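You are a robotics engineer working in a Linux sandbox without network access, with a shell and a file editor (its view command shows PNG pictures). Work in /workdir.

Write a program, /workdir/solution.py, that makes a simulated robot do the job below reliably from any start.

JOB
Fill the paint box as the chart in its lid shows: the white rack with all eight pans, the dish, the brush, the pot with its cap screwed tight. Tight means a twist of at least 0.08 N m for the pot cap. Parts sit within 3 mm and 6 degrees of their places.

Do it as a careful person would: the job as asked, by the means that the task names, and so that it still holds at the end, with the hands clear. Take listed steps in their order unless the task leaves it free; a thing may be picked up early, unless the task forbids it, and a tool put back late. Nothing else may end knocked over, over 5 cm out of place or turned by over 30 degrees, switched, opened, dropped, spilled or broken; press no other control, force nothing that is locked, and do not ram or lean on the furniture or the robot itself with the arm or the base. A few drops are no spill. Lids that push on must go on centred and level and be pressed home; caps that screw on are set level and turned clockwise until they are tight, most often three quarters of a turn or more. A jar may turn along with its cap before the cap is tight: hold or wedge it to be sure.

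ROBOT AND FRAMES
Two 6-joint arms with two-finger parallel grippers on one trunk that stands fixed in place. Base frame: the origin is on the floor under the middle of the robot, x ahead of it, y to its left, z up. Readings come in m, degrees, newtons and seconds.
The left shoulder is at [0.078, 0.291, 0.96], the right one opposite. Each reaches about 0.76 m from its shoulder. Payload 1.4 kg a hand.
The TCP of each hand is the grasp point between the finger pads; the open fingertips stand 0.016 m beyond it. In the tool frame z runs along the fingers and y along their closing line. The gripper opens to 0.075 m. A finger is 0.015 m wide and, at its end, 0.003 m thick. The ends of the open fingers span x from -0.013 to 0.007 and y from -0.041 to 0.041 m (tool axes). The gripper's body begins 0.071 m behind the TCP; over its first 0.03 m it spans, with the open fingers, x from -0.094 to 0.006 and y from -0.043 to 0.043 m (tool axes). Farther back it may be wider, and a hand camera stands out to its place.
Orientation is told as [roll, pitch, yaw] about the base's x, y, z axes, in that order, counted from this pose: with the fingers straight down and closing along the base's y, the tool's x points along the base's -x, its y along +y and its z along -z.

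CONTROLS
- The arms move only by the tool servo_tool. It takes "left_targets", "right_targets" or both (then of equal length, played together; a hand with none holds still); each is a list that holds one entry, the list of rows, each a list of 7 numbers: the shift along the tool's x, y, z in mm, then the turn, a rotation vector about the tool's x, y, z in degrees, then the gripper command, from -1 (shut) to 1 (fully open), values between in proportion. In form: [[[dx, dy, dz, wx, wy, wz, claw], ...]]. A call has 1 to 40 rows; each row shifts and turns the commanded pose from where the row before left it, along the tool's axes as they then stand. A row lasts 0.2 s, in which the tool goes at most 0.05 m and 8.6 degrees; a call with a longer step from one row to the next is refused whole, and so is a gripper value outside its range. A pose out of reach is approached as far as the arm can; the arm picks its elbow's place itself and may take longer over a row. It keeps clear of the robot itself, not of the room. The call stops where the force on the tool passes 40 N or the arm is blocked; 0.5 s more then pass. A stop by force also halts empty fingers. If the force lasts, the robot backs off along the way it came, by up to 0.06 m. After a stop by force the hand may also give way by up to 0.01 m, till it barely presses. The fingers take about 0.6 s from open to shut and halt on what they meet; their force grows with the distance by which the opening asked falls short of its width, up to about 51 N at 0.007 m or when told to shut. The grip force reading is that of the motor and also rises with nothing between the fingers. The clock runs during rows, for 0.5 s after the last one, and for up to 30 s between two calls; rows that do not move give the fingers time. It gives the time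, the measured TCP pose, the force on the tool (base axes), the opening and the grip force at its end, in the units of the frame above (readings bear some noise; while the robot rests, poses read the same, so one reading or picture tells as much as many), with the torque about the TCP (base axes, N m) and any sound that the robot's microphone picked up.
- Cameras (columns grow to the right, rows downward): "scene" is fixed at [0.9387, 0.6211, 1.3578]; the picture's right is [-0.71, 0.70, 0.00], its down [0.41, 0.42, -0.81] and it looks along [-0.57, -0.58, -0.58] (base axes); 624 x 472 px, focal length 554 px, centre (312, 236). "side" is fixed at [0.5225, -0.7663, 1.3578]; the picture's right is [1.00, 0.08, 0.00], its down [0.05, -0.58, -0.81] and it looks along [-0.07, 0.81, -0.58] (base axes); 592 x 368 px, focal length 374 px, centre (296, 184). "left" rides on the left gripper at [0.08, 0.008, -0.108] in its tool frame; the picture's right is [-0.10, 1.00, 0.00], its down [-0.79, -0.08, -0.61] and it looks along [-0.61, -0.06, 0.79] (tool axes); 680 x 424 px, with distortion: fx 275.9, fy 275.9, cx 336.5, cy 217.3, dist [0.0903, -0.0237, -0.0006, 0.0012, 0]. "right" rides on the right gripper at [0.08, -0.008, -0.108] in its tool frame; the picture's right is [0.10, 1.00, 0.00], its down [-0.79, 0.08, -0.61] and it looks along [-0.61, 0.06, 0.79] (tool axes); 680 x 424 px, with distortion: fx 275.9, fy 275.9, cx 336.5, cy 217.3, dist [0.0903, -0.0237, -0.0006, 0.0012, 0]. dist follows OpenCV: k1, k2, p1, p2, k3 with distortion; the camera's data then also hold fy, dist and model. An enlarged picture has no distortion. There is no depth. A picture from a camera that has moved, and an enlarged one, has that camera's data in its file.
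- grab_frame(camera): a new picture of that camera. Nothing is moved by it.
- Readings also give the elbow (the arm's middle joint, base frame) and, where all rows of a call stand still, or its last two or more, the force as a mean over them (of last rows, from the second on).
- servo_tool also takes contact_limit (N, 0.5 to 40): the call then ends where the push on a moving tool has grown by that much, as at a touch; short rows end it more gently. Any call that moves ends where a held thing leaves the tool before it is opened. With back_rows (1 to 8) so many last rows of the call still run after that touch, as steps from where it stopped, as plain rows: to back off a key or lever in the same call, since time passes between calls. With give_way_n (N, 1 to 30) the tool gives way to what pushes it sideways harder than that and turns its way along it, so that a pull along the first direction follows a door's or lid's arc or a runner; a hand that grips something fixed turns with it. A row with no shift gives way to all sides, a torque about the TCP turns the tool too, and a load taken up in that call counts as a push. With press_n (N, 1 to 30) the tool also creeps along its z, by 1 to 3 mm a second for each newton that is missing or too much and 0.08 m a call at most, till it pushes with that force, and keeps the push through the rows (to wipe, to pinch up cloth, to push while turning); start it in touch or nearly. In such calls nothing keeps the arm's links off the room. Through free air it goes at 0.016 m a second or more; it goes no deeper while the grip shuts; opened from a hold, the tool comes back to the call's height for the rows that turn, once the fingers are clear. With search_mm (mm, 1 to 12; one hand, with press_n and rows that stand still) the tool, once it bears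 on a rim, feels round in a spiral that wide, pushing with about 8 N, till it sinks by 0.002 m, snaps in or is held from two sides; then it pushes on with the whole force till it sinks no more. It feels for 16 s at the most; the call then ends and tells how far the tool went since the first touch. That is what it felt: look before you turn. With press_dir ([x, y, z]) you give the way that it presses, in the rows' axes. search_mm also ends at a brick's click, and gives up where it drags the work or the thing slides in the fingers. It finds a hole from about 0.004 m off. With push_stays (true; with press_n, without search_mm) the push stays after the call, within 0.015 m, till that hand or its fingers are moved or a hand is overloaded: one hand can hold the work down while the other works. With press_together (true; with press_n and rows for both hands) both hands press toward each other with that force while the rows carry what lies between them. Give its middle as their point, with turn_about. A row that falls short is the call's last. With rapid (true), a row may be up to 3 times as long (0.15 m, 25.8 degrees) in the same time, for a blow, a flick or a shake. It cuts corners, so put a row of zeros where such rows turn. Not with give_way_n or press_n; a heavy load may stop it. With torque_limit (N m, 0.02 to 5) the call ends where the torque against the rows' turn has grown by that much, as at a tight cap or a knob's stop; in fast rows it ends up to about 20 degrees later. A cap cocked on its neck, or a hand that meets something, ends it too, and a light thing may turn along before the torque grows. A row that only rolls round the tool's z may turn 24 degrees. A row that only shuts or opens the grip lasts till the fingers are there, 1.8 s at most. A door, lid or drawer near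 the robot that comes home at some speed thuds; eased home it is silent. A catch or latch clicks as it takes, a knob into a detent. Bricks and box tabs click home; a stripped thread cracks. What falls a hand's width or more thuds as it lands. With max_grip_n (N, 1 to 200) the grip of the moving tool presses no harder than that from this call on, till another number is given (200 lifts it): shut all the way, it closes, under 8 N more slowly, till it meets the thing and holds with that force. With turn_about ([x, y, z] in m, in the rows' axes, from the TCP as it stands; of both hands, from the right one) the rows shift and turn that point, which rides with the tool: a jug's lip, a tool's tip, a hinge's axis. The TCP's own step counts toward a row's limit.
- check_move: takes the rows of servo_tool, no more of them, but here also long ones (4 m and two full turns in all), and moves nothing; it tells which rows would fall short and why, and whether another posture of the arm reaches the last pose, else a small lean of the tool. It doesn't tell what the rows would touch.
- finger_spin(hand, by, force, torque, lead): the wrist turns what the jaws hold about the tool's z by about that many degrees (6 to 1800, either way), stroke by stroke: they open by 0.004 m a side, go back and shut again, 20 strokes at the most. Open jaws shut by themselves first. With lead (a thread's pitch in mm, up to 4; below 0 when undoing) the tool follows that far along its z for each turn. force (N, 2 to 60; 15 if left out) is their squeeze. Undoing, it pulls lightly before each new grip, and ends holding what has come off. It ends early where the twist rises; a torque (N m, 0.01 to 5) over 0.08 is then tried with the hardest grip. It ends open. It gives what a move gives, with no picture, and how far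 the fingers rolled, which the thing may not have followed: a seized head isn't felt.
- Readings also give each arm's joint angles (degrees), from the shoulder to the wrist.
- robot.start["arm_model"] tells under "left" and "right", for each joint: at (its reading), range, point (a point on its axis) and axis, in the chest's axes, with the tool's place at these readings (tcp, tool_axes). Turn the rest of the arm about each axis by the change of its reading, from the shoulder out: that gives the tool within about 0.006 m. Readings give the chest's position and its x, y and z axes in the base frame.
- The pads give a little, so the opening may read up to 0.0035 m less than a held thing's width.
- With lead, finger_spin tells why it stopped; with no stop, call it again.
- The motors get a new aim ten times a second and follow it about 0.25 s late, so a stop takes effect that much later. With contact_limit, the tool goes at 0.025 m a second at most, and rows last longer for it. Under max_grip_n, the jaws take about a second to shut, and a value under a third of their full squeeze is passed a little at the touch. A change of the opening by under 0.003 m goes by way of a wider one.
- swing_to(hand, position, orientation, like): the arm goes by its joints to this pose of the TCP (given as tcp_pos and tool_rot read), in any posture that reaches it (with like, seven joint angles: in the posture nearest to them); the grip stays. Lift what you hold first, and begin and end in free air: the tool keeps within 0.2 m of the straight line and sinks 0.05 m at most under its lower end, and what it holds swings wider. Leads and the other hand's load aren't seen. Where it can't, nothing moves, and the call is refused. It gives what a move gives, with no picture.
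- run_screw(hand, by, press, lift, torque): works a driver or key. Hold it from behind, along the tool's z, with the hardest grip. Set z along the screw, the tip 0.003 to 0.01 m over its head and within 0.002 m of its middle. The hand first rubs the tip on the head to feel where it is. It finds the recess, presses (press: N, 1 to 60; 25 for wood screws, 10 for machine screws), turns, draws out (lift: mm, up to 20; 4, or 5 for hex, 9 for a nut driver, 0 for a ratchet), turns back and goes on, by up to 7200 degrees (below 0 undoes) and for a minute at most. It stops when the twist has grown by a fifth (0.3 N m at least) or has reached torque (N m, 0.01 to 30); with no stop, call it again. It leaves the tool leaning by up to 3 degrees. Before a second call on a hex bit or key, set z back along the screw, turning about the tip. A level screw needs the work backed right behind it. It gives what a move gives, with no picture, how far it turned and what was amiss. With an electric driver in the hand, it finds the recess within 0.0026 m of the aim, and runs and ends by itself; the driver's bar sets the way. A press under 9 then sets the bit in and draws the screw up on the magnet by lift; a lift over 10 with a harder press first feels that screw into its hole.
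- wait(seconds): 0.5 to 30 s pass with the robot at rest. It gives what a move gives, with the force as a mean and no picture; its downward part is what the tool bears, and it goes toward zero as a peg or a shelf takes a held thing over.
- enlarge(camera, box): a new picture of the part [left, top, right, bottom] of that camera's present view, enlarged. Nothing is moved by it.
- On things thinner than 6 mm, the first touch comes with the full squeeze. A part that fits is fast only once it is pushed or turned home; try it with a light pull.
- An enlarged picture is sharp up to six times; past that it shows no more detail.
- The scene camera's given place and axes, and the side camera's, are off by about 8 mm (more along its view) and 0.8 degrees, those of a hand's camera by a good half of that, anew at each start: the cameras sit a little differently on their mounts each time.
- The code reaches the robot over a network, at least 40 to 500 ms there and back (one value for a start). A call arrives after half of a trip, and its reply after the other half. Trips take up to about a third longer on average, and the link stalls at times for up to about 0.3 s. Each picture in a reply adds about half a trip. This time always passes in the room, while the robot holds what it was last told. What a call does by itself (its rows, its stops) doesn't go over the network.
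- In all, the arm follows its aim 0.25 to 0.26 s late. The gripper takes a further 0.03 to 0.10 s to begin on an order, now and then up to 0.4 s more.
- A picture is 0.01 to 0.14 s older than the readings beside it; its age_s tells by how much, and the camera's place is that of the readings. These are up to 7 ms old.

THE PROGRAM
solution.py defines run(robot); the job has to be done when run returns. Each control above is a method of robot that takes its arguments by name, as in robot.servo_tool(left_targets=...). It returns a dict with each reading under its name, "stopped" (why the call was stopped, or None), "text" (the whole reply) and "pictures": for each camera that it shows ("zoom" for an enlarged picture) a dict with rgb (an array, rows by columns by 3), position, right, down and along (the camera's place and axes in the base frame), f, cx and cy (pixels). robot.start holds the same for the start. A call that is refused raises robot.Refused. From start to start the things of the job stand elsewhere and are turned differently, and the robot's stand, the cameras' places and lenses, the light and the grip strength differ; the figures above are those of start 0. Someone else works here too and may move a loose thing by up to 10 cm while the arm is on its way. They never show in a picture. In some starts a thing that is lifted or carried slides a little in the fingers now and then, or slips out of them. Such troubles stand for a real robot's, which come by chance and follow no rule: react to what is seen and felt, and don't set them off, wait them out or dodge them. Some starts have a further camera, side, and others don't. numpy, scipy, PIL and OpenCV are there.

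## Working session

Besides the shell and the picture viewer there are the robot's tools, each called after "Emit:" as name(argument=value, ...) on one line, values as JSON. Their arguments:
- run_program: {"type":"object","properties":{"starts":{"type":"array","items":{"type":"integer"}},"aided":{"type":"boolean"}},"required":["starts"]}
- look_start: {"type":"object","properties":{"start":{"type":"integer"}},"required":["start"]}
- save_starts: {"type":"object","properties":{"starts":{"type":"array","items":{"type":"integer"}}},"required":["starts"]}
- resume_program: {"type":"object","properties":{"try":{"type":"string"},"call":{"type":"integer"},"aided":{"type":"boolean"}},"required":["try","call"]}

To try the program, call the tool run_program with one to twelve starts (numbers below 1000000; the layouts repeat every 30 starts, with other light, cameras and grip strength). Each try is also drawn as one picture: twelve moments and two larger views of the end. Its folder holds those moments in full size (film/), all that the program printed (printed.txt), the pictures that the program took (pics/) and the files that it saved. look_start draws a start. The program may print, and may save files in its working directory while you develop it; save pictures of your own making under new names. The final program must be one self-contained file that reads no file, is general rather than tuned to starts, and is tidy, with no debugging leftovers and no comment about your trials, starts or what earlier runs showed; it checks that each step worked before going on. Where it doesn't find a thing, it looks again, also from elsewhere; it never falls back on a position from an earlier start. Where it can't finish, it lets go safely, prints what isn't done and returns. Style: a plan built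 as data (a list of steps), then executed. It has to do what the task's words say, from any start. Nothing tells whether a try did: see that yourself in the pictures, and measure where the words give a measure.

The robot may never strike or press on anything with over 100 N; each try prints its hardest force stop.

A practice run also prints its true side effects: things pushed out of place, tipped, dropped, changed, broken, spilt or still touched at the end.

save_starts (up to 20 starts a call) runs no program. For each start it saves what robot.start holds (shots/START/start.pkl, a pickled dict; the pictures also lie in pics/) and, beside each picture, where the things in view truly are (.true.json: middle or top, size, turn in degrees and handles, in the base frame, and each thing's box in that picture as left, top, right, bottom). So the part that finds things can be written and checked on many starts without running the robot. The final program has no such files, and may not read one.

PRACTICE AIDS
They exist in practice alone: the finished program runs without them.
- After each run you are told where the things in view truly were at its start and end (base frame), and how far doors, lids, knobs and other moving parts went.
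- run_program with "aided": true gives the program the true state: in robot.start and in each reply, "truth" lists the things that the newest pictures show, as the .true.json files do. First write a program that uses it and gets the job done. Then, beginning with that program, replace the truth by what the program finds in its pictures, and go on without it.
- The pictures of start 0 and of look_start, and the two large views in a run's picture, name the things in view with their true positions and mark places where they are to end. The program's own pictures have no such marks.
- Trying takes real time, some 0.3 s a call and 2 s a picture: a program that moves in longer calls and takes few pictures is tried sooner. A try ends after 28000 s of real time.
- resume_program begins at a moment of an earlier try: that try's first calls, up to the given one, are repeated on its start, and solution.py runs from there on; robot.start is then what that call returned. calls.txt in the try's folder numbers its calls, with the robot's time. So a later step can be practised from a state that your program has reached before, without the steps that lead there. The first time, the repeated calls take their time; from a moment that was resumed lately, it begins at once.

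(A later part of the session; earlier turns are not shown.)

Emit:
run_program(starts=[211,241,256,240,242,244,245,248,251,254,255,257], aided=true)

```text
start 211: the program ran to its end; ended at 1802 s after 986 calls; force stops 0; side effects: none; picture: runs/032_start211/film.png
truly, at the start (base frame, m): paint box middle [0.595, -0.08, 0.773], turned -90.0 degrees; pan rack middle [0.636, 0.203, 0.774], turned -90.0 degrees; yellow paint pan middle [0.567, 0.309, 0.768], turned -144.0 degrees; orange paint pan middle [0.516, 0.126, 0.768], turned -23.0 degrees; red paint pan middle [0.554, 0.26, 0.768], turned -115.0 degrees; pink paint pan middle [0.475, 0.04, 0.768], turned -119.0 degrees; purple paint pan middle [0.468, 0.092, 0.768], turned 75.0 degrees; blue paint pan middle [0.487, 0.257, 0.768], turned 6.0 degrees; green paint pan middle [0.574, 0.192, 0.768], turned -50.0 degrees; black paint pan middle [0.464, -0.025, 0.768], turned -85.0 degrees; mixing dish middle [0.645, -0.356, 0.768], turned -102.0 degrees; water pot middle [0.783, -0.251, 0.774], turned -87.0 degrees; paint brush middle [0.51, -0.32, 0.766], turned -93.0 degrees; pot cap middle [0.585, -0.25, 0.766], turned 76.0 degrees; gold star middle [0.54, -0.49, 0.782], turned -91.0 degrees; paint box lid middle [0.708, -0.08, 0.836], turned to 110.0 degrees (shut 0.0, open 110.0)
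truly, at the end (base frame, m): paint box middle [0.592, -0.068, 0.773], turned -91.0 degrees; pan rack middle [0.632, -0.069, 0.782], turned -91.0 degrees; yellow paint pan middle [0.634, 0.029, 0.78], turned -91.0 degrees; orange paint pan middle [0.633, 0.003, 0.78], turned -91.0 degrees; red paint pan middle [0.633, -0.022, 0.78], turned -91.0 degrees; pink paint pan middle [0.632, -0.048, 0.78], turned -91.0 degrees; purple paint pan middle [0.632, -0.089, 0.78], turned 89.0 degrees; blue paint pan middle [0.631, -0.115, 0.78], turned 89.0 degrees; green paint pan middle [0.63, -0.14, 0.78], turned -91.0 degrees; black paint pan middle [0.63, -0.165, 0.78], turned -91.0 degrees; mixing dish middle [0.584, -0.098, 0.776], turned -91.0 degrees; water pot middle [0.484, 0.069, 0.774], turned 91.0 degrees; paint brush middle [0.543, -0.097, 0.782], turned -91.0 degrees; pot cap middle [0.47, 0.003, 0.766], turned -164.0 degrees; paint box lid middle [0.705, -0.07, 0.836], turned to 110.0 degrees (shut 0.0, open 110.0); folded glasses middle [0.728, 0.12, 0.781], turned -86.0 degrees
truly, parts that move: paint box lid turns from 0 (shut) to 110 (open) degrees: 110 at the start, 110 to 110 on the way, 110 at the end
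HALT

start 241: the program ran to its end; ended at 1360 s after 728 calls; force stops 0; side effects: none; picture: runs/032_start241/film.png
truly, at the start (base frame, m): paint box middle [0.595, -0.08, 0.773], turned -90.0 degrees; pan rack middle [0.636, 0.203, 0.774], turned -90.0 degrees; yellow paint pan middle [0.567, 0.309, 0.768], turned -144.0 degrees; orange paint pan middle [0.516, 0.126, 0.768], turned -23.0 degrees; red paint pan middle [0.554, 0.26, 0.768], turned -115.0 degrees; pink paint pan middle [0.475, 0.04, 0.768], turned -119.0 degrees; purple paint pan middle [0.468, 0.092, 0.768], turned 75.0 degrees; blue paint pan middle [0.487, 0.257, 0.768], turned 6.0 degrees; green paint pan middle [0.574, 0.192, 0.768], turned -50.0 degrees; black paint pan middle [0.464, -0.025, 0.768], turned -85.0 degrees; mixing dish middle [0.645, -0.356, 0.768], turned -102.0 degrees; water pot middle [0.783, -0.251, 0.774], turned -87.0 degrees; paint brush middle [0.51, -0.32, 0.766], turned -93.0 degrees; pot cap middle [0.585, -0.25, 0.766], turned 76.0 degrees; gold star middle [0.54, -0.49, 0.782], turned -91.0 degrees; cross beam middle [0.51, -0.635, 0.765], turned -86.0 degrees
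truly, at the end (base frame, m): paint box middle [0.59, -0.073, 0.773], turned -90.0 degrees; pan rack middle [0.629, -0.073, 0.782], turned -90.0 degrees; yellow paint pan middle [0.63, 0.024, 0.78], turned -90.0 degrees; orange paint pan middle [0.63, -0.001, 0.78], turned -90.0 degrees; red paint pan middle [0.629, -0.027, 0.78], turned -90.0 degrees; pink paint pan middle [0.629, -0.052, 0.78], turned -90.0 degrees; purple paint pan middle [0.629, -0.093, 0.78], turned 90.0 degrees; blue paint pan middle [0.629, -0.119, 0.78], turned 90.0 degrees; green paint pan middle [0.629, -0.144, 0.78], turned -90.0 degrees; black paint pan middle [0.629, -0.17, 0.78], turned -90.0 degrees; mixing dish middle [0.582, -0.103, 0.776], turned -90.0 degrees; water pot middle [0.569, 0.012, 0.782], turned -90.0 degrees; paint brush middle [0.542, -0.102, 0.782], turned -90.0 degrees; pot cap middle [0.569, 0.012, 0.794], turned 151.0 degrees; gold star middle [0.54, -0.49, 0.782], turned -91.0 degrees; cross beam middle [0.51, -0.635, 0.765], turned -86.0 degrees
truly, parts that move: paint box lid turns from 0 (shut) to 110 (open) degrees: 110 at the start, 110 to 110 on the way, 110 at the end
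The box is filled and the cap is tight.

start 256: the program ran to its end; ended at 1207 s after 665 calls; force stops 0; side effects: none; picture: runs/032_start256/film.png
truly, at the start (base frame, m): paint box middle [0.499, 0.024, 0.773], turned -91.0 degrees; pan rack middle [0.54, 0.315, 0.774], turned -101.0 degrees; yellow paint pan middle [0.398, 0.201, 0.768], turned 47.0 degrees; orange paint pan middle [0.457, 0.267, 0.768], turned -99.0 degrees; red paint pan middle [0.364, 0.406, 0.768], turned 116.0 degrees; pink paint pan middle [0.389, 0.349, 0.768], turned -91.0 degrees; purple paint pan middle [0.462, 0.315, 0.768], turned -71.0 degrees; blue paint pan middle [0.378, 0.285, 0.768], turned -124.0 degrees; green paint pan middle [0.372, -0.082, 0.768], turned -21.0 degrees; black paint pan middle [0.373, 0.135, 0.768], turned -112.0 degrees; mixing dish middle [0.639, -0.28, 0.768], turned 18.0 degrees; water pot middle [0.377, 0.055, 0.774], turned -50.0 degrees; paint brush middle [0.428, -0.26, 0.766], turned -130.0 degrees; pot cap middle [0.62, -0.102, 0.766], turned -48.0 degrees; folded glasses middle [0.628, 0.22, 0.781], turned -86.0 degrees; paint box lid middle [0.612, 0.023, 0.836], turned to 110.0 degrees (shut 0.0, open 110.0)
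truly, at the end (base frame, m): paint box middle [0.494, 0.034, 0.773], turned -90.0 degrees; pan rack middle [0.533, 0.034, 0.782], turned -90.0 degrees; yellow paint pan middle [0.533, 0.131, 0.78], turned 90.0 degrees; orange paint pan middle [0.533, 0.106, 0.78], turned -90.0 degrees; red paint pan middle [0.533, 0.08, 0.78], turned -90.0 degrees; pink paint pan middle [0.534, 0.055, 0.78], turned -90.0 degrees; purple paint pan middle [0.534, 0.014, 0.78], turned 90.0 degrees; blue paint pan middle [0.534, -0.012, 0.78], turned -90.0 degrees; green paint pan middle [0.534, -0.037, 0.78], turned 90.0 degrees; black paint pan middle [0.534, -0.063, 0.78], turned -90.0 degrees; mixing dish middle [0.486, 0.004, 0.776], turned 90.0 degrees; water pot middle [0.472, 0.119, 0.782], turned 0.0 degrees; paint brush middle [0.446, 0.003, 0.782], turned -90.0 degrees; pot cap middle [0.472, 0.119, 0.794], turned 12.0 degrees; gold star middle [0.44, -0.39, 0.782], turned -91.0 degrees; cross beam middle [0.41, -0.535, 0.765], turned -86.0 degrees
truly, parts that move: paint box lid turns from 0 (shut) to 110 (open) degrees: 110 at the start, 110 to 110 on the way, 110 at the end
The box is filled and the cap is tight.

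start 240: the program ran to its end; ended at 1037 s after 555 calls; force stops 0; side effects: none; picture: runs/032_start240/film.png
truly, at the start (base frame, m): paint box middle [0.552, -0.029, 0.773], turned -86.0 degrees; pan rack middle [0.579, 0.307, 0.774], turned 87.0 degrees; yellow paint pan middle [0.497, 0.373, 0.768], turned 154.0 degrees; orange paint pan middle [0.437, -0.002, 0.768], turned -87.0 degrees; red paint pan middle [0.471, 0.133, 0.768], turned 168.0 degrees; pink paint pan middle [0.432, -0.1, 0.768], turned -112.0 degrees; purple paint pan middle [0.418, 0.371, 0.768], turned -148.0 degrees; blue paint pan middle [0.497, 0.262, 0.768], turned 74.0 degrees; green paint pan middle [0.415, 0.077, 0.768], turned -135.0 degrees; black paint pan middle [0.403, 0.201, 0.768], turned -32.0 degrees; mixing dish middle [0.562, -0.261, 0.768], turned -154.0 degrees; water pot middle [0.709, -0.157, 0.774], turned 75.0 degrees; paint brush middle [0.418, -0.283, 0.766], turned -97.0 degrees; pot cap middle [0.494, -0.367, 0.766], turned -114.0 degrees; gold star middle [0.49, -0.44, 0.782], turned -91.0 degrees; cross beam middle [0.46, -0.585, 0.765], turned -86.0 degrees
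truly, at the end (base frame, m): paint box middle [0.541, -0.013, 0.773], turned -85.0 degrees; pan rack middle [0.58, -0.009, 0.782], turned 95.0 degrees; yellow paint pan middle [0.571, 0.088, 0.78], turned 95.0 degrees; orange paint pan middle [0.573, 0.062, 0.78], turned -85.0 degrees; red paint pan middle [0.576, 0.037, 0.78], turned -85.0 degrees; pink paint pan middle [0.578, 0.012, 0.78], turned -85.0 degrees; purple paint pan middle [0.582, -0.029, 0.78], turned -85.0 degrees; blue paint pan middle [0.584, -0.055, 0.78], turned 95.0 degrees; green paint pan middle [0.586, -0.08, 0.78], turned -85.0 degrees; black paint pan middle [0.589, -0.105, 0.78], turned -85.0 degrees; mixing dish middle [0.535, -0.043, 0.776], turned -85.0 degrees; water pot middle [0.512, 0.07, 0.782], turned 95.0 degrees; paint brush middle [0.496, -0.046, 0.782], turned -85.0 degrees; pot cap middle [0.512, 0.07, 0.794], turned 27.0 degrees; gold star middle [0.49, -0.44, 0.782], turned -91.0 degrees; cross beam middle [0.46, -0.585, 0.765], turned -86.0 degrees
truly, parts that move: paint box lid turns from 0 (shut) to 110 (open) degrees: 110 at the start, 110 to 110 on the way, 110 at the end
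The box is filled and the cap is tight.

start 242: the program ran to its end; ended at 923 s after 533 calls; force stops 0; side effects: none; picture: runs/032_start242/film.png
truly, at the start (base frame, m): paint box middle [0.441, -0.133, 0.773], turned -87.0 degrees; pan rack middle [0.506, 0.195, 0.774], turned -93.0 degrees; yellow paint pan middle [0.305, 0.052, 0.768], turned 84.0 degrees; orange paint pan middle [0.468, 0.048, 0.768], turned 37.0 degrees; red paint pan middle [0.403, 0.181, 0.768], turned 14.0 degrees; pink paint pan middle [0.311, -0.082, 0.768], turned -121.0 degrees; purple paint pan middle [0.397, 0.041, 0.768], turned -71.0 degrees; blue paint pan middle [0.348, 0.236, 0.768], turned -56.0 degrees; green paint pan middle [0.363, 0.109, 0.768], turned 168.0 degrees; black paint pan middle [0.419, 0.088, 0.768], turned 127.0 degrees; mixing dish middle [0.62, -0.341, 0.768], turned -60.0 degrees; water pot middle [0.473, -0.363, 0.774], turned 79.0 degrees; paint brush middle [0.382, -0.4, 0.766], turned -94.0 degrees; pot cap middle [0.471, -0.44, 0.766], turned -14.0 degrees; paint box lid middle [0.553, -0.128, 0.836], turned to 110.0 degrees (shut 0.0, open 110.0); gold star middle [0.39, -0.54, 0.782], turned -91.0 degrees
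truly, at the end (base frame, m): paint box middle [0.441, -0.133, 0.773], turned -87.0 degrees; pan rack middle [0.48, -0.131, 0.782], turned -87.0 degrees; yellow paint pan middle [0.475, -0.034, 0.78], turned 93.0 degrees; orange paint pan middle [0.477, -0.06, 0.78], turned 93.0 degrees; red paint pan middle [0.478, -0.085, 0.78], turned 93.0 degrees; pink paint pan middle [0.479, -0.111, 0.78], turned -87.0 degrees; purple paint pan middle [0.481, -0.152, 0.78], turned -87.0 degrees; blue paint pan middle [0.482, -0.177, 0.78], turned -87.0 degrees; green paint pan middle [0.484, -0.203, 0.78], turned 93.0 degrees; black paint pan middle [0.485, -0.228, 0.78], turned 93.0 degrees; mixing dish middle [0.434, -0.163, 0.776], turned -87.0 degrees; water pot middle [0.416, -0.049, 0.782], turned 92.0 degrees; paint brush middle [0.394, -0.165, 0.782], turned -87.0 degrees; pot cap middle [0.416, -0.049, 0.794], turned 63.0 degrees; gold star middle [0.39, -0.54, 0.782], turned -91.0 degrees; cross beam middle [0.36, -0.685, 0.765], turned -86.0 degrees
truly, parts that move: paint box lid turns from 0 (shut) to 110 (open) degrees: 110 at the start, 110 to 110 on the way, 110 at the end
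The box is filled and the cap is tight.

start 244: the program ran to its end; ended at 1057 s after 486 calls; force stops 0; side effects: none; picture: runs/032_start244/film.png
truly, at the start (base frame, m): paint box middle [0.459, 0.016, 0.773], turned -90.0 degrees; pan rack middle [0.49, 0.302, 0.774], turned -89.0 degrees; yellow paint pan middle [0.371, 0.387, 0.768], turned 148.0 degrees; orange paint pan middle [0.324, 0.26, 0.768], turned 34.0 degrees; red paint pan middle [0.548, 0.419, 0.768], turned 0.0 degrees; pink paint pan middle [0.392, 0.191, 0.768], turned -62.0 degrees; purple paint pan middle [0.318, 0.369, 0.768], turned 27.0 degrees; blue paint pan middle [0.378, 0.323, 0.768], turned 21.0 degrees; green paint pan middle [0.385, 0.255, 0.768], turned -31.0 degrees; black paint pan middle [0.337, 0.087, 0.768], turned 15.0 degrees; mixing dish middle [0.463, -0.225, 0.768], turned 74.0 degrees; water pot middle [0.341, -0.003, 0.774], turned 76.0 degrees; paint brush middle [0.339, -0.191, 0.766], turned -96.0 degrees; pot cap middle [0.573, -0.218, 0.766], turned -65.0 degrees; paint box lid middle [0.572, 0.017, 0.836], turned to 110.0 degrees (shut 0.0, open 110.0); folded glasses middle [0.578, 0.22, 0.781], turned -86.0 degrees
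truly, at the end (base frame, m): paint box middle [0.459, 0.016, 0.773], turned -90.0 degrees; pan rack middle [0.499, 0.016, 0.782], turned -90.0 degrees; yellow paint pan middle [0.498, 0.114, 0.78], turned 90.0 degrees; orange paint pan middle [0.498, 0.088, 0.78], turned 90.0 degrees; red paint pan middle [0.498, 0.063, 0.78], turned -90.0 degrees; pink paint pan middle [0.498, 0.037, 0.78], turned -89.0 degrees; purple paint pan middle [0.499, -0.004, 0.78], turned -90.0 degrees; blue paint pan middle [0.499, -0.029, 0.78], turned 90.0 degrees; green paint pan middle [0.499, -0.055, 0.78], turned -90.0 degrees; black paint pan middle [0.499, -0.08, 0.78], turned 90.0 degrees; mixing dish middle [0.452, -0.014, 0.776], turned 90.0 degrees; water pot middle [0.438, 0.101, 0.782], turned 90.0 degrees; paint brush middle [0.412, -0.015, 0.782], turned -90.0 degrees; pot cap middle [0.438, 0.101, 0.794], turned 11.0 degrees; gold star middle [0.39, -0.39, 0.782], turned -91.0 degrees; cross beam middle [0.36, -0.535, 0.765], turned -86.0 degrees
truly, parts that move: paint box lid turns from 0 (shut) to 110 (open) degrees: 110 at the start, 110 to 110 on the way, 110 at the end
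The box is filled and the cap is tight.

start 245: the program ran to its end; ended at 1106 s after 588 calls; force stops 0; side effects: none; picture: runs/032_start245/film.png
truly, at the start (base frame, m): paint box middle [0.606, -0.106, 0.773], turned -90.0 degrees; pan rack middle [0.636, 0.227, 0.774], turned -83.0 degrees; yellow paint pan middle [0.481, 0.233, 0.768], turned -65.0 degrees; orange paint pan middle [0.493, 0.095, 0.768], turned -159.0 degrees; red paint pan middle [0.553, 0.264, 0.768], turned 176.0 degrees; pink paint pan middle [0.48, -0.088, 0.768], turned 97.0 degrees; purple paint pan middle [0.503, -0.035, 0.768], turned 108.0 degrees; blue paint pan middle [0.505, 0.314, 0.768], turned 175.0 degrees; green paint pan middle [0.448, 0.135, 0.768], turned -29.0 degrees; black paint pan middle [0.547, 0.183, 0.768], turned 150.0 degrees; mixing dish middle [0.606, -0.343, 0.768], turned -7.0 degrees; water pot middle [0.729, -0.351, 0.774], turned 73.0 degrees; paint brush middle [0.515, -0.304, 0.766], turned -89.0 degrees; pot cap middle [0.467, -0.298, 0.766], turned -79.0 degrees; folded glasses middle [0.728, 0.12, 0.781], turned -86.0 degrees
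truly, at the end (base frame, m): paint box middle [0.605, -0.106, 0.773], turned -90.0 degrees; pan rack middle [0.645, -0.107, 0.782], turned -90.0 degrees; yellow paint pan middle [0.644, -0.01, 0.78], turned -90.0 degrees; orange paint pan middle [0.645, -0.035, 0.78], turned -90.0 degrees; red paint pan middle [0.644, -0.061, 0.78], turned -90.0 degrees; pink paint pan middle [0.644, -0.087, 0.78], turned -90.0 degrees; purple paint pan middle [0.644, -0.127, 0.78], turned -90.0 degrees; blue paint pan middle [0.645, -0.153, 0.78], turned 90.0 degrees; green paint pan middle [0.645, -0.178, 0.78], turned 90.0 degrees; black paint pan middle [0.644, -0.203, 0.78], turned -90.0 degrees; mixing dish middle [0.597, -0.136, 0.776], turned 90.0 degrees; water pot middle [0.584, -0.021, 0.782], turned 89.0 degrees; paint brush middle [0.558, -0.136, 0.782], turned -90.0 degrees; pot cap middle [0.584, -0.021, 0.794], turned -35.0 degrees; gold star middle [0.54, -0.49, 0.782], turned -91.0 degrees; cross beam middle [0.51, -0.635, 0.765], turned -86.0 degrees
truly, parts that move: paint box lid turns from 0 (shut) to 110 (open) degrees: 110 at the start, 110 to 110 on the way, 110 at the end
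The box is filled and the cap is tight.

start 248: the program ran to its end; ended at 1036 s after 537 calls; force stops 0; side effects: none; picture: runs/032_start248/film.png
truly, at the start (base frame, m): paint box middle [0.535, -0.05, 0.773], turned -82.0 degrees; pan rack middle [0.511, 0.367, 0.774], turned 90.0 degrees; yellow paint pan middle [0.392, 0.147, 0.768], turned -3.0 degrees; orange paint pan middle [0.35, 0.335, 0.768], turned 162.0 degrees; red paint pan middle [0.429, 0.267, 0.768], turned -117.0 degrees; pink paint pan middle [0.505, 0.196, 0.768], turned 105.0 degrees; purple paint pan middle [0.436, 0.186, 0.768], turned 42.0 degrees; blue paint pan middle [0.428, 0.377, 0.768], turned 79.0 degrees; green paint pan middle [0.445, 0.122, 0.768], turned 76.0 degrees; black paint pan middle [0.396, 0.018, 0.768], turned 101.0 degrees; mixing dish middle [0.668, -0.283, 0.768], turned 94.0 degrees; water pot middle [0.391, -0.058, 0.774], turned -95.0 degrees; paint brush middle [0.466, -0.292, 0.766], turned -57.0 degrees; pot cap middle [0.36, -0.334, 0.766], turned -159.0 degrees; paint box lid middle [0.647, -0.035, 0.836], turned to 110.0 degrees (shut 0.0, open 110.0); gold star middle [0.44, -0.44, 0.782], turned -91.0 degrees
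truly, at the end (base frame, m): paint box middle [0.535, -0.05, 0.773], turned -82.0 degrees; pan rack middle [0.575, -0.045, 0.782], turned 98.0 degrees; yellow paint pan middle [0.561, 0.051, 0.78], turned 98.0 degrees; orange paint pan middle [0.565, 0.026, 0.78], turned -82.0 degrees; red paint pan middle [0.568, 0.001, 0.78], turned -82.0 degrees; pink paint pan middle [0.572, -0.024, 0.78], turned -82.0 degrees; purple paint pan middle [0.578, -0.065, 0.78], turned 98.0 degrees; blue paint pan middle [0.581, -0.09, 0.78], turned 98.0 degrees; green paint pan middle [0.585, -0.116, 0.78], turned 98.0 degrees; black paint pan middle [0.588, -0.141, 0.78], turned 99.0 degrees; mixing dish middle [0.531, -0.081, 0.776], turned 98.0 degrees; water pot middle [0.503, 0.031, 0.782], turned -83.0 degrees; paint brush middle [0.493, -0.088, 0.782], turned -82.0 degrees; pot cap middle [0.503, 0.031, 0.794], turned -93.0 degrees; gold star middle [0.44, -0.44, 0.782], turned -91.0 degrees; cross beam middle [0.41, -0.585, 0.765], turned -86.0 degrees
truly, parts that move: paint box lid turns from 0 (shut) to 110 (open) degrees: 110 at the start, 110 to 110 on the way, 110 at the end
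The box is filled and the cap is tight.

start 251: the program ran to its end; ended at 938 s after 482 calls; force stops 0; side effects: none; picture: runs/032_start251/film.png
truly, at the start (base frame, m): paint box middle [0.459, -0.141, 0.773], turned -87.0 degrees; pan rack middle [0.491, 0.144, 0.774], turned -85.0 degrees; yellow paint pan middle [0.333, -0.104, 0.768], turned 61.0 degrees; orange paint pan middle [0.413, 0.197, 0.768], turned -114.0 degrees; red paint pan middle [0.322, -0.043, 0.768], turned -162.0 degrees; pink paint pan middle [0.347, 0.254, 0.768], turned 1.0 degrees; purple paint pan middle [0.31, 0.036, 0.768], turned 18.0 degrees; blue paint pan middle [0.356, 0.204, 0.768], turned -179.0 degrees; green paint pan middle [0.377, 0.034, 0.768], turned -21.0 degrees; black paint pan middle [0.405, 0.103, 0.768], turned 99.0 degrees; mixing dish middle [0.494, -0.365, 0.768], turned -80.0 degrees; water pot middle [0.416, -0.36, 0.774], turned 38.0 degrees; paint brush middle [0.341, -0.321, 0.766], turned -104.0 degrees; pot cap middle [0.568, -0.368, 0.766], turned 158.0 degrees; paint box lid middle [0.572, -0.136, 0.836], turned to 110.0 degrees (shut 0.0, open 110.0); folded glasses middle [0.578, 0.07, 0.781], turned -86.0 degrees
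truly, at the end (base frame, m): paint box middle [0.459, -0.141, 0.773], turned -87.0 degrees; pan rack middle [0.499, -0.14, 0.782], turned -87.0 degrees; yellow paint pan middle [0.494, -0.042, 0.78], turned 93.0 degrees; orange paint pan middle [0.495, -0.068, 0.78], turned 93.0 degrees; red paint pan middle [0.496, -0.093, 0.78], turned -87.0 degrees; pink paint pan middle [0.497, -0.119, 0.78], turned -87.0 degrees; purple paint pan middle [0.499, -0.16, 0.78], turned -87.0 degrees; blue paint pan middle [0.501, -0.185, 0.78], turned 93.0 degrees; green paint pan middle [0.502, -0.211, 0.78], turned 93.0 degrees; black paint pan middle [0.504, -0.236, 0.78], turned 93.0 degrees; mixing dish middle [0.453, -0.171, 0.776], turned -87.0 degrees; water pot middle [0.434, -0.057, 0.782], turned 92.0 degrees; paint brush middle [0.412, -0.174, 0.782], turned -87.0 degrees; pot cap middle [0.434, -0.057, 0.794], turned -125.0 degrees; gold star middle [0.39, -0.54, 0.782], turned -91.0 degrees; turntable middle [0.51, -0.545, 0.858], turned -87.0 degrees
truly, parts that move: paint box lid turns from 0 (shut) to 110 (open) degrees: 110 at the start, 110 to 110 on the way, 110 at the end
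The box is filled and the cap is tight.

start 254: the program ran to its end; ended at 1170 s after 542 calls; force stops 0; side effects: none; picture: runs/032_start254/film.png
truly, at the start (base frame, m): paint box middle [0.545, -0.13, 0.773], turned -90.0 degrees; pan rack middle [0.603, 0.163, 0.774], turned -86.0 degrees; yellow paint pan middle [0.525, 0.216, 0.768], turned 32.0 degrees; orange paint pan middle [0.426, 0.113, 0.768], turned -165.0 degrees; red paint pan middle [0.48, 0.256, 0.768], turned 179.0 degrees; pink paint pan middle [0.432, 0.004, 0.768], turned 37.0 degrees; purple paint pan middle [0.441, 0.211, 0.768], turned -168.0 degrees; blue paint pan middle [0.53, 0.096, 0.768], turned -60.0 degrees; green paint pan middle [0.481, 0.182, 0.768], turned -13.0 degrees; black paint pan middle [0.417, -0.077, 0.768], turned 29.0 degrees; mixing dish middle [0.547, -0.409, 0.768], turned -35.0 degrees; water pot middle [0.429, -0.202, 0.774], turned -22.0 degrees; paint brush middle [0.463, -0.367, 0.766], turned -91.0 degrees; pot cap middle [0.391, -0.28, 0.766], turned 20.0 degrees; paint box lid middle [0.657, -0.13, 0.836], turned to 110.0 degrees (shut 0.0, open 110.0)
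truly, at the end (base frame, m): paint box middle [0.545, -0.13, 0.773], turned -90.0 degrees; pan rack middle [0.585, -0.13, 0.782], turned -90.0 degrees; yellow paint pan middle [0.585, -0.034, 0.78], turned 90.0 degrees; orange paint pan middle [0.585, -0.059, 0.78], turned -90.0 degrees; red paint pan middle [0.585, -0.085, 0.78], turned -90.0 degrees; pink paint pan middle [0.585, -0.11, 0.78], turned 90.0 degrees; purple paint pan middle [0.585, -0.151, 0.78], turned 90.0 degrees; blue paint pan middle [0.585, -0.177, 0.78], turned -90.0 degrees; green paint pan middle [0.585, -0.202, 0.78], turned 90.0 degrees; black paint pan middle [0.585, -0.227, 0.78], turned 90.0 degrees; mixing dish middle [0.537, -0.16, 0.776], turned -90.0 degrees; water pot middle [0.524, -0.045, 0.782], turned -1.0 degrees; paint brush middle [0.496, -0.162, 0.782], turned -90.0 degrees; pot cap middle [0.524, -0.045, 0.794], turned 72.0 degrees; gold star middle [0.49, -0.54, 0.782], turned -91.0 degrees; cross beam middle [0.46, -0.685, 0.765], turned -86.0 degrees
truly, parts that move: paint box lid turns from 0 (shut) to 110 (open) degrees: 110 at the start, 110 to 110 on the way, 110 at the end
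The box is filled and the cap is tight.

start 255: the program ran to its end; ended at 983 s after 511 calls; force stops 0; side effects: none; picture: runs/032_start255/film.png
truly, at the start (base frame, m): paint box middle [0.499, -0.007, 0.773], turned -88.0 degrees; pan rack middle [0.551, 0.297, 0.774], turned -82.0 degrees; yellow paint pan middle [0.439, 0.215, 0.768], turned -99.0 degrees; orange paint pan middle [0.476, 0.162, 0.768], turned -137.0 degrees; red paint pan middle [0.38, 0.041, 0.768], turned -141.0 degrees; pink paint pan middle [0.375, 0.208, 0.768], turned 31.0 degrees; purple paint pan middle [0.474, 0.284, 0.768], turned 0.0 degrees; blue paint pan middle [0.358, 0.361, 0.768], turned 94.0 degrees; green paint pan middle [0.358, 0.157, 0.768], turned -57.0 degrees; black paint pan middle [0.379, -0.012, 0.768], turned -81.0 degrees; mixing dish middle [0.657, -0.303, 0.768], turned 127.0 degrees; water pot middle [0.361, -0.183, 0.774], turned -97.0 degrees; paint brush middle [0.482, -0.239, 0.766], turned -111.0 degrees; pot cap middle [0.378, -0.106, 0.766], turned -154.0 degrees; paint box lid middle [0.612, -0.002, 0.836], turned to 110.0 degrees (shut 0.0, open 110.0); folded glasses middle [0.628, 0.17, 0.781], turned -86.0 degrees
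truly, at the end (base frame, m): paint box middle [0.499, -0.006, 0.773], turned -88.0 degrees; pan rack middle [0.539, -0.005, 0.782], turned -88.0 degrees; yellow paint pan middle [0.535, 0.092, 0.78], turned -88.0 degrees; orange paint pan middle [0.536, 0.066, 0.78], turned -88.0 degrees; red paint pan middle [0.537, 0.041, 0.78], turned -88.0 degrees; pink paint pan middle [0.538, 0.015, 0.78], turned -88.0 degrees; purple paint pan middle [0.54, -0.026, 0.78], turned -88.0 degrees; blue paint pan middle [0.541, -0.051, 0.78], turned 92.0 degrees; green paint pan middle [0.542, -0.077, 0.78], turned -88.0 degrees; black paint pan middle [0.543, -0.102, 0.78], turned -88.0 degrees; mixing dish middle [0.492, -0.037, 0.776], turned 92.0 degrees; water pot middle [0.475, 0.078, 0.782], turned 1.0 degrees; paint brush middle [0.452, -0.038, 0.782], turned -88.0 degrees; pot cap middle [0.475, 0.078, 0.794], turned -92.0 degrees; gold star middle [0.44, -0.44, 0.782], turned -91.0 degrees; cross beam middle [0.41, -0.585, 0.765], turned -86.0 degrees
truly, parts that move: paint box lid turns from 0 (shut) to 110 (open) degrees: 110 at the start, 110 to 110 on the way, 110 at the end
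The box is filled and the cap is tight.

start 257: the program ran to its end; ended at 855 s after 455 calls; force stops 0; side effects: none; picture: runs/032_start257/film.png
truly, at the start (base frame, m): paint box middle [0.445, -0.03, 0.773], turned -90.0 degrees; pan rack middle [0.49, 0.251, 0.774], turned -99.0 degrees; yellow paint pan middle [0.346, 0.141, 0.768], turned 154.0 degrees; orange paint pan middle [0.332, 0.285, 0.768], turned 65.0 degrees; red paint pan middle [0.414, 0.308, 0.768], turned 29.0 degrees; pink paint pan middle [0.322, -0.023, 0.768], turned -150.0 degrees; purple paint pan middle [0.318, 0.215, 0.768], turned 69.0 degrees; blue paint pan middle [0.352, 0.372, 0.768], turned 100.0 degrees; green paint pan middle [0.333, -0.082, 0.768], turned 154.0 degrees; black paint pan middle [0.412, 0.194, 0.768], turned -36.0 degrees; mixing dish middle [0.531, -0.259, 0.768], turned 85.0 degrees; water pot middle [0.332, -0.381, 0.774], turned 40.0 degrees; paint brush middle [0.329, -0.231, 0.766], turned -95.0 degrees; pot cap middle [0.436, -0.211, 0.766], turned -78.0 degrees; folded glasses middle [0.578, 0.17, 0.781], turned -86.0 degrees; paint box lid middle [0.558, -0.03, 0.836], turned to 110.0 degrees (shut 0.0, open 110.0)
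truly, at the end (base frame, m): paint box middle [0.445, -0.03, 0.773], turned -90.0 degrees; pan rack middle [0.484, -0.03, 0.782], turned -90.0 degrees; yellow paint pan middle [0.484, 0.067, 0.78], turned -90.0 degrees; orange paint pan middle [0.484, 0.041, 0.78], turned 90.0 degrees; red paint pan middle [0.484, 0.016, 0.78], turned 90.0 degrees; pink paint pan middle [0.484, -0.01, 0.78], turned -90.0 degrees; purple paint pan middle [0.484, -0.051, 0.78], turned -90.0 degrees; blue paint pan middle [0.484, -0.076, 0.78], turned 90.0 degrees; green paint pan middle [0.484, -0.102, 0.78], turned -90.0 degrees; black paint pan middle [0.484, -0.127, 0.78], turned -90.0 degrees; mixing dish middle [0.437, -0.06, 0.776], turned 90.0 degrees; water pot middle [0.424, 0.055, 0.782], turned 179.0 degrees; paint brush middle [0.397, -0.059, 0.782], turned -90.0 degrees; pot cap middle [0.424, 0.055, 0.794], turned -4.0 degrees; gold star middle [0.39, -0.44, 0.782], turned -91.0 degrees; cross beam middle [0.36, -0.585, 0.765], turned -86.0 degrees
truly, parts that move: paint box lid turns from 0 (shut) to 110 (open) degrees: 110 at the start, 110 to 110 on the way, 110 at the end
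The box is filled and the cap is tight.
```

```bash
cd /workdir; grep -v "surprise\|SEAT [a-z]* q" runs/032_start211/trace.txt | awk -F'[][ ]' '$2>300' | cut -c1-175 | head -150
```

```text
[306 585]   settle 5 [-0.1 -0.5  0.6  0.8  0.2  0.6]
[308 589]  held w 45.1 in hand [-0.03 -0.01 -0.39 -0.09  0.44 -0.  ]
[311 594]   sight [-2.7  2.  33.5  0.3  0.3  0.4] q [0.71, 0.73] true [-2.   2.  32.9] yaw 1 tilt 1
[314 600]   sight [-1.6 -1.5  4.8  0.2  0.7  0.1] q [0.68, 0.68] true [-1.  -2.   3.9] yaw 0 tilt 1
[319 608]   press moved [ 0.   0.  -0.1  0.  -0.  -0. ] F [-0.4, 0.0, 6.8]
[320 608]   sight [-0.3  0.2  0.2  0.2  0.2  0.3] q [0.69, 0.71] true [-0.   0.  -0.1] yaw 0 tilt 0
[323 613] PICK brush right w 11.5 lean 8 cost 1.9 2.0  q [ -1.  50.  78.  52.  80. -88.]
[326 624]  approached True err [-2.3 -1.6 -0.1] z 0.766 tilt 15
[331 633]  held w 10.6 in hand [-0.07 -0.02 -0.93  0.02  0.09 -0.03]
[334 636]   sight [-0.   1.7 33.  -1.8 -0.  -0.5] q [0.77, 0.87] true [-1.2  2.  32.4] yaw 0 tilt 26
[338 643]   sight [-2.2 -3.4 11.9 -0.2  0.3 -0.3] q [0.67, 0.87] true [-3.2 -3.  11.4] yaw 0 tilt 25
[345 655]   press moved [ 0.1  0.1  0.   0.1 -0.3 -0.1] F [3.5, 2.1, 11.9]
[346 655]   sight [-0.2  0.   1.3 -0.4 -0.2 -0.2] q [0.7, 0.87] true [-1.2  1.   0.4] yaw 0 tilt 26
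[349 659] PICK box right w 6.7 lean 24 cost 2.2 2.2 spot q [10. 56. 67. 34. 93.  9.]
[351 669]  approached True err [-1.7 -1.5 -0.1] z 0.773 tilt 0
[357 679]  held w 6.4 in hand [-1.01  0.   -0.72 -0.02 -0.23  0.  ]
[357 679]  set down at [578.18 -36.66] 0
[358 682]   glide err [-5.5 28.7 -0.2  3.8  0.8  3.1]
[359 685]   glide err [-8.9 29.5 -0.4  2.8  1.2  5. ]
[360 689]   glide err [-7.7 20.4 -0.8  1.8  1.3  4.6]
[361 692]   glide err [-6.3 15.6 -0.7  1.7  1.2  4.3]
[362 694]   glide err [-4.5  9.5 -0.2  1.2  0.9  3.6]
[366 699]  set [578.52 -33.88] err [-2.5  0.1  0.3] z 0.773 tilt 0
[366 699] PICK pot right w 0 lean -62 cost 8.1 8.1 spot q [  4.  82.  42.  -5.  75. -98.]
[369 714]  approached True err [-2.4 -1.2  0.5] z 0.774 tilt 0
[369 714]  RAKE pot [0.783, -0.251, 0.774]
[377 738]  set raked True [ 721.83 -258.42] [0.724, -0.256, 0.774] err [-2.2 -2.4 -0.3] z 0.774 tilt 0
[377 738] PICK pot right w 40 lean 46 cost 5.5 6.0  q [ 3. 72. 44. 18. 89. -0.]
[380 751]  approached True err [-2.3 -0.5 -0.2] z 0.774 tilt 0
[382 755]   glide err [ 1.2 -0.7  4.5 -0.  -0.3  0.1]
[386 761]  held w 39.1 in hand [-0.89 -0.01 -0.29 -0.09 -0.49  0.02]
[388 767]  recover pot the right arm was stopped: stopped in row 21 (right hand): the held thing left the tool; the commanded pose is now the measured one
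[390 768] TROUBLE the right arm was stopped: stopped in row 21 (right hand): the held thing left the tool; the commanded pose is now the measured one
[390 768]  ABOUT pot err [ -1.5 134.6  32.8] z 0.774 tilt 180
[392 773]    found pot [ 609. -345.] err [ 5.2 -4.7 -0.1] z 0.774 tilt 180
[392 773] PICK pot right w 29 lean 36 cost 3.9 4.6  q [-6. 49. 82. 14. 86. -4.]
[394 779]  approached True err [ 3.2 -1.7 -0.4] z 0.774 tilt 180
[396 783]   glide err [-1.9  1.1 -4.9  0.4  0.7  0.2]
[397 783]    poor pot 0.29 1.00
[400 788]   settle 3 [-3.1  0.2 -5.2  0.2  1.   0.3]
[401 790]  recover pot the pot is not held
[405 794] TROUBLE the pot is not held
[407 799]    found pot [ 610. -352.] err [  1.8 -11.7  -1.8] z 0.774 tilt 180
[417 824] PICK pot right w 29 lean 36 cost 4.6 4.6  q [ -7.  50.  79.  17.  76. -20.]
[420 833]  approached True err [ 0.3 -1.1 -0.8] z 0.774 tilt 180
[422 838]   glide err [-3.5 -0.6 -4.9 -0.1  0.6 -0. ]
[426 843]   settle 3 [-2.9 -0.3 -1.4  0.3  0.4  0.1]
[427 845]  recover pot the pot is not held
[430 848]    found pot [ 613. -344.] err [ 0.5  0.6 -0.2] z 0.774 tilt 180
[430 848] TROUBLE the pot is not held
[430 848] PICK cap right w 37 lean 30 cost 2.4 4.3  q [ 5. 49. 84. 18. 91.  4.]
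[432 854]  approached True err [-4.8 -1.3  0. ] z 0.766 tilt 0
[434 858]   glide err [ 1.7  1.1  3.8  0.1 -0.4  0.3]
[439 866]  held w 34.6 in hand [ 0.32 -0.01  0.18 -0.11 -0.04 -0.15]
[442 870]   sight [-2.9 -3.4 32.4  0.1 -0.1 -0.3] q [0.54, 0.88] true [ 0.2 -4.5 36.8] yaw 46 tilt 0
[446 876]   sight [ 0.9  0.4  1.4  0.3  0.3 -0. ] q [0.7, 0.84] true [ 3.6 -0.3  5.9] yaw 46 tilt 1
[451 885]   press moved [-1.9  0.1 -1.2  0.   0.5 -0. ] F [-2.1, 1.1, 4.4]
[452 885]   sight [-0.4  2.5 -3.8  0.8  0.2 -0. ] q [0.75, 0.84] true [2.6 1.5 0.9] yaw 46 tilt 1
[453 887]   glide err [ 2.2 -0.1  4.7  0.  -0.5  0.1]
[454 887]   sight [-0.9  2.2 -1.2  0.6  0.5 -0.1] q [0.69, 0.85] true [1.7 1.  3.9] yaw 46 tilt 0
[459 895]   press moved [-1.6  0.1 -1.6 -0.   0.3  0.1] F [0.5, -0.2, 5.1]
[460 895]   sight [ 0.   2.8 -4.3  0.5  0.4  0.1] q [0.72, 0.85] true [2.1 2.3 0.9] yaw 46 tilt 0
[461 896]   glide err [ 1.2 -1.4  4.3 -0.3 -0.5 -0. ]
[462 896]   sight [ 0.3  1.6 -0.5  0.6 -0.  -0. ] q [0.68, 0.84] true [2.2 0.1 4.9] yaw 46 tilt 1
[469 908]   press moved [-5.3 -0.2 -4.1  0.   1.3 -0. ] F [1.2, 0.1, 6.4]
[470 908]   sight [-3.1  5.3 -4.2  1.1  0.5 -0.3] q [0.71, 0.85] true [-1.5  4.9  0.9] yaw 46 tilt 1
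[471 910]   glide err [ 3.3  0.1  3.5 -0.2 -0.8  0.4]
[472 910]   sight [-1.5  3.3  0.3  0.9  0.3 -0.3] q [0.68, 0.85] true [1.3 1.8 5.9] yaw 46 tilt 1
[477 918]   press moved [-1.5 -0.  -1.1 -0.   0.2 -0.1] F [0.4, -0.4, 4.4]
[478 918]   sight [-2.   3.  -4.1  0.4  0.3 -0.3] q [0.7, 0.86] true [0.4 1.4 0.9] yaw 46 tilt 0
[480 920]   sight [-0.1  0.6  3.2  0.2  0.1  0. ] q [0.7, 0.84] true [2.2 0.1 8.9] yaw 46 tilt 1
[483 926]   press moved [-4.7 -0.4 -3.2 -0.2  1.  -0.2] F [-2.8, 0.8, 4.4]
[484 926]   sight [-2.1  4.3 -4.   0.7  0.3 -0.3] q [0.72, 0.85] true [0.3 3.6 1.9] yaw 46 tilt 1
[486 928]   sight [-0.6  0.4  3.7  0.3  0.2 -0.2] q [0.72, 0.84] true [ 1.4 -0.4  9.9] yaw 46 tilt 0
[489 933]   press moved [-5.1  0.5 -5.   0.1  1.1 -0.1] F [-1.2, 0.5, 3.3]
[490 933]   sight [-2.3  6.  -4.3  1.2  0.5 -0. ] q [0.73, 0.84] true [-0.7  5.3  0.9] yaw 46 tilt 1
[491 935]   glide err [ 1.3 -0.3  4.  -0.1 -0.3  0.1]
[492 935]   sight [-0.4  1.3 -0.   0.4  0.1 -0.1] q [0.72, 0.85] true [1.7 1.  5.9] yaw 46 tilt 1
[499 947]   press moved [-2.6 -0.8 -1.8 -0.2  0.8 -0.2] F [-0.2, -0.1, 5.3]
[500 947]   sight [-2.1  2.7 -4.4  1.   0.6 -0.3] q [0.72, 0.85] true [-0.1  2.2  0.9] yaw 46 tilt 1
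[501 949]   glide err [ 1.7 -0.6  6.7 -0.3 -0.8  0. ]
[502 949]   sight [-0.8  2.5 -3.5  1.   0.2 -0. ] q [0.73, 0.87] true [1.3 1.8 1.9] yaw 46 tilt 1
[507 957]   settle 5 [-0.   0.1  0.8 -0.  -0.1 -0.2]
[510 962]   press moved [-2.   0.2 -2.3 -0.1  0.4 -0. ] F [0.0, -0.7, 5.7]
[511 962]   sight [-2.3  2.9 -4.5  0.7  0.6 -0.2] q [0.72, 0.85] true [-0.1  2.2  0.9] yaw 46 tilt 0
[511 962]  recover cap the cap does not go in
[512 965]  set down at [ 510. -360.] 15
[518 977]   press moved [-0.1 -0.2  0.   0.  -0.  -0.1] F [-0.1, -0.3, 3.7]
[521 980]  set [ 508.66 -360.51] err [-7.3 -0.5 -0. ] z 0.766 tilt 0
[523 983]    found cap [ 511. -361.] err [-5.3 -0.6  0. ] z 0.766 tilt 0
[523 983] TROUBLE the cap does not go in
[523 983] PICK cap right w 37 lean 24 cost 1.8 6.7  q [-8. 40. 98. 18. 92.  6.]
[525 988]  approached True err [-5.5 -0.6  0. ] z 0.766 tilt 0
[532 1000]  held w 34.8 in hand [-0.7   0.   -0.2   0.    0.06  0.  ]
[535 1005]   sight [ 1.2 -2.3 29.9  0.3  0.2 -0.1] q [0.54, 0.88] true [ 4.2 -3.4 33.8] yaw 46 tilt 0
[538 1011]   sight [ 0.1  0.3  3.1  0.4  0.2 -0.1] q [0.74, 0.86] true [ 2.7 -0.8  7.9] yaw 46 tilt 0
[541 1017]   press moved [-3.8  0.2 -2.8  0.   1.  -0. ] F [-1.3, 0.4, 4.0]
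[542 1017]   sight [-2.   5.7 -4.1  0.9  0.5 -0. ] q [0.8, 0.85] true [-0.2  4.5  1.9] yaw 46 tilt 1
[544 1019]   sight [0.6 0.7 4.  0.5 0.  0.1] q [0.71, 0.85] true [2.2 0.1 9.9] yaw 46 tilt 1
[549 1028]   press moved [-0.6 -0.1 -1.  -0.   0.1 -0. ] F [-4.7, 0.9, 6.5]
[550 1028]   sight [-0.9  2.4 -4.6  0.5  0.1 -0.3] q [0.77, 0.87] true [1.3 1.8 0.9] yaw 45 tilt 0
[552 1030]   sight [ 0.   0.7  3.2  0.3  0.1 -0.1] q [0.72, 0.87] true [2.2 0.1 8.9] yaw 46 tilt 0
[555 1035]   press moved [-1.3  0.3 -1.7  0.1  0.3  0.1] F [3.3, -0.1, 6.6]
[556 1035]   sight [-1.3  3.8 -4.8  0.4  0.4 -0.1] q [0.79, 0.86] true [0.8 2.7 0.9] yaw 46 tilt 0
[558 1037]   sight [ 1.2 -0.4  5.3  0.1 -0.1 -0.1] q [0.65, 0.87] true [ 3.2 -1.7 10.9] yaw 46 tilt 1
[562 1044]   press moved [-4.8 -0.3 -4.3 -0.2  0.9  0. ] F [0.9, 0.0, 4.0]
[563 1044]   sight [-2.8  5.5 -4.9  0.8  0.8 -0.3] q [0.75, 0.84] true [-1.5  4.9  0.9] yaw 46 tilt 1
[565 1047]   sight [ 0.6  1.3  3.5  0.3 -0.2  0.1] q [0.73, 0.87] true [1.7 1.  9.9] yaw 46 tilt 1
[570 1055]   press moved [-2.3 -1.  -2.3 -0.2  0.1 -0.1] F [1.9, -0.8, 4.5]
[571 1055]   sight [-2.2  2.5 -5.   0.3  0.2 -0.1] q [0.76, 0.87] true [-1.   1.7  0.9] yaw 46 tilt 0
[573 1057]   sight [ 0.7  0.9  3.4  0.2  0.1 -0.2] q [0.71, 0.86] true [1.7 1.  8.9] yaw 46 tilt 1
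[578 1065]   press moved [-1.5 -0.3 -1.4 -0.   0.2 -0.1] F [0.0, 0.1, 3.3]
[579 1065]   sight [-0.3  1.7 -4.7  0.4  0.3 -0.1] q [0.78, 0.87] true [0.4 1.4 0.9] yaw 46 tilt 1
[581 1067]   sight [-0.1  2.1  1.6  0.6  0.2 -0.1] q [0.72, 0.85] true [1.3 1.8 7.9] yaw 46 tilt 1
[587 1078]   press moved [-4.4 -0.4 -4.5 -0.1  1.1 -0.1] F [-2.5, 0.4, 4.4]
[588 1078]   sight [-2.4  4.4 -5.   1.   0.6 -0.2] q [0.77, 0.86] true [-1.1  4.   0.9] yaw 46 tilt 1
[589 1080]   glide err [ 1.9 -0.8  4.1 -0.2 -0.6  0.1]
[590 1080]   sight [-0.1  2.6 -0.2  0.6  0.1 -0.1] q [0.75, 0.86] true [1.3 1.8 5.9] yaw 46 tilt 1
[596 1090]   press moved [-2.4 -0.6 -0.7 -0.1  0.4 -0.1] F [-2.1, 0.6, 4.9]
[597 1090]   sight [-2.6  4.3 -4.8  0.4  0.4 -0. ] q [0.81, 0.86] true [-0.6  3.1  0.9] yaw 46 tilt 1
[597 1090]  recover cap the cap does not go in
[598 1092]  set down at [ 495. -270.] 75
[604 1105]   press moved [ 0.3  0.   0.   0.  -0.1  0. ] F [-1.7, -0.2, 4.6]
[607 1109]  set [ 495.51 -270.17] err [-6.5 -1.2  0. ] z 0.766 tilt 0
[609 1112]    found cap [ 496. -270.] err [-5.8 -1.4  0. ] z 0.766 tilt 0
[609 1112] TROUBLE the cap does not go in
[621 1140] PICK cap right w 37 lean 36 cost 3.0 6.7  q [ 12.  48.  85.  47. 124.  86.]
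[624 1155]  approached True err [-3.8 -1.   0. ] z 0.766 tilt 0
[632 1168]   glide err [ 0.9  0.5  3.4  0.1 -0.4  0.1]
[632 1168]  held w 35.8 in hand [-0.33  0.01  0.26  0.19 -0.07  0.28]
[636 1181]   sight [-1.5  0.5 29.4  0.7 -0.7 -0.4] q [0.47, 0.82] true [ 0.   0.  35.8] yaw -225 tilt 1
[637 1184]   glide err [ 4.1  0.2  6.2 -0.1 -1.1  0.2]
[638 1184]   sight [-2.2  3.9 -2.8  0.8  0.3 -0.3] q [0.64, 0.78] true [-0.6  3.1  3.9] yaw -225 tilt 2
[642 1191]   press moved [-4.2 -1.5 -5.1 -0.5  1.2 -0.2] F [1.4, -1.4, 3.9]
[643 1191]   sight [-4.2  2.8 -5.4  0.1 -0.5 -0.4] q [0.6, 0.75] true [-3.2  1.7  0.9] yaw -225 tilt 0
[645 1193]   sight [ 0.3  1.1  3.4  0.2 -0.  -0.1] q [0.65, 0.78] true [0.9 0.5 9.9] yaw -224 tilt 1
[650 1202]   press moved [-4.6 -0.2 -4.9 -0.1  1.2 -0.2] F [0.5, -0.5, 5.4]
[651 1202]   sight [-3.3  4.1 -5.5  0.7 -0.4 -0.4] q [0.63, 0.77] true [-2.8  3.   1.9] yaw -225 tilt 1
[653 1204]   sight [ 0.   0.3  2.6  0.   0.2 -0.1] q [0.62, 0.8] true [ 1.4 -0.4  9.9] yaw -225 tilt 1
[656 1209]   press moved [-3.5 -0.3 -4.1 -0.1  0.9 -0. ] F [-2.7, 0.4, 3.7]
[657 1209]   sight [-3.8  4.  -5.8  0.7  0.3 -0.1] q [0.64, 0.75] true [-3.3  3.9  1.9] yaw -225 tilt 2
[659 1212]   sight [ 0.9  1.3  4.1  0.3  0.1 -0.1] q [0.62, 0.78] true [ 0.9  0.5 10.9] yaw -224 tilt 1
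[663 1218]   press moved [-2.3 -1.1 -3.2 -0.2  0.5 -0.1] F [-0.6, 0.3, 4.0]
[664 1218]   sight [-2.6  3.3 -6.1  0.5 -0.1 -0.2] q [0.7, 0.77] true [-2.8  3.   1.9] yaw -225 tilt 1
[666 1221]   sight [ 0.4  0.6  4.3  0.  -0.1 -0.2] q [0.58, 0.77] true [ 0.9  0.5 11.9] yaw -225 tilt 1
[669 1226]   press moved [-0.4 -0.8 -0.4 -0.2  0.4 -0.1] F [-4.4, 0.5, 4.8]
[670 1226]   sight [-1.4  2.3 -4.3  0.8  0.3 -0.2] q [0.69, 0.8] true [-1.   1.7  2.9] yaw -224 tilt 1
[671 1228]   glide err [-0.4  0.4  3.9 -0.  -0.4  0.2]
[672 1228]   sight [-0.1 -0.7 -0.1  0.2 -0.  -0.2] q [0.64, 0.82] true [ 0.5 -0.9  6.9] yaw -224 tilt 0
[678 1238]   press moved [-2.2 -0.5 -2.9 -0.1  0.7 -0.1] F [-3.7, 0.4, 2.8]
```

```bash
cd /workdir; grep -n "TROUBLE\|LOST\|UNSEATED\|SOUND" runs/032_*/trace.txt | grep -v start211 | cut -c1-170 | head -70
```

```text
runs/032_start240/trace.txt:119:[244 467] TROUBLE the right arm was stopped: stopped in row 9 (right hand): the held thing left the tool; the commanded pose is now the me
runs/032_start241/trace.txt:85:[160 308] TROUBLE the pink does not go in
runs/032_start248/trace.txt:162:[318 630]    LOST pot q0.01 c0.25 s1.00 err [24.4 85.6 -8.1] z 0.774 tilt 0
runs/032_start254/trace.txt:17:[20 46]    LOST orange q0.33 c0.36 s1.00 err [ 6.9 13.9  1.1] z 0.768 tilt 0
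runs/032_start256/trace.txt:211:[414 754] TROUBLE the pot does not go in
```

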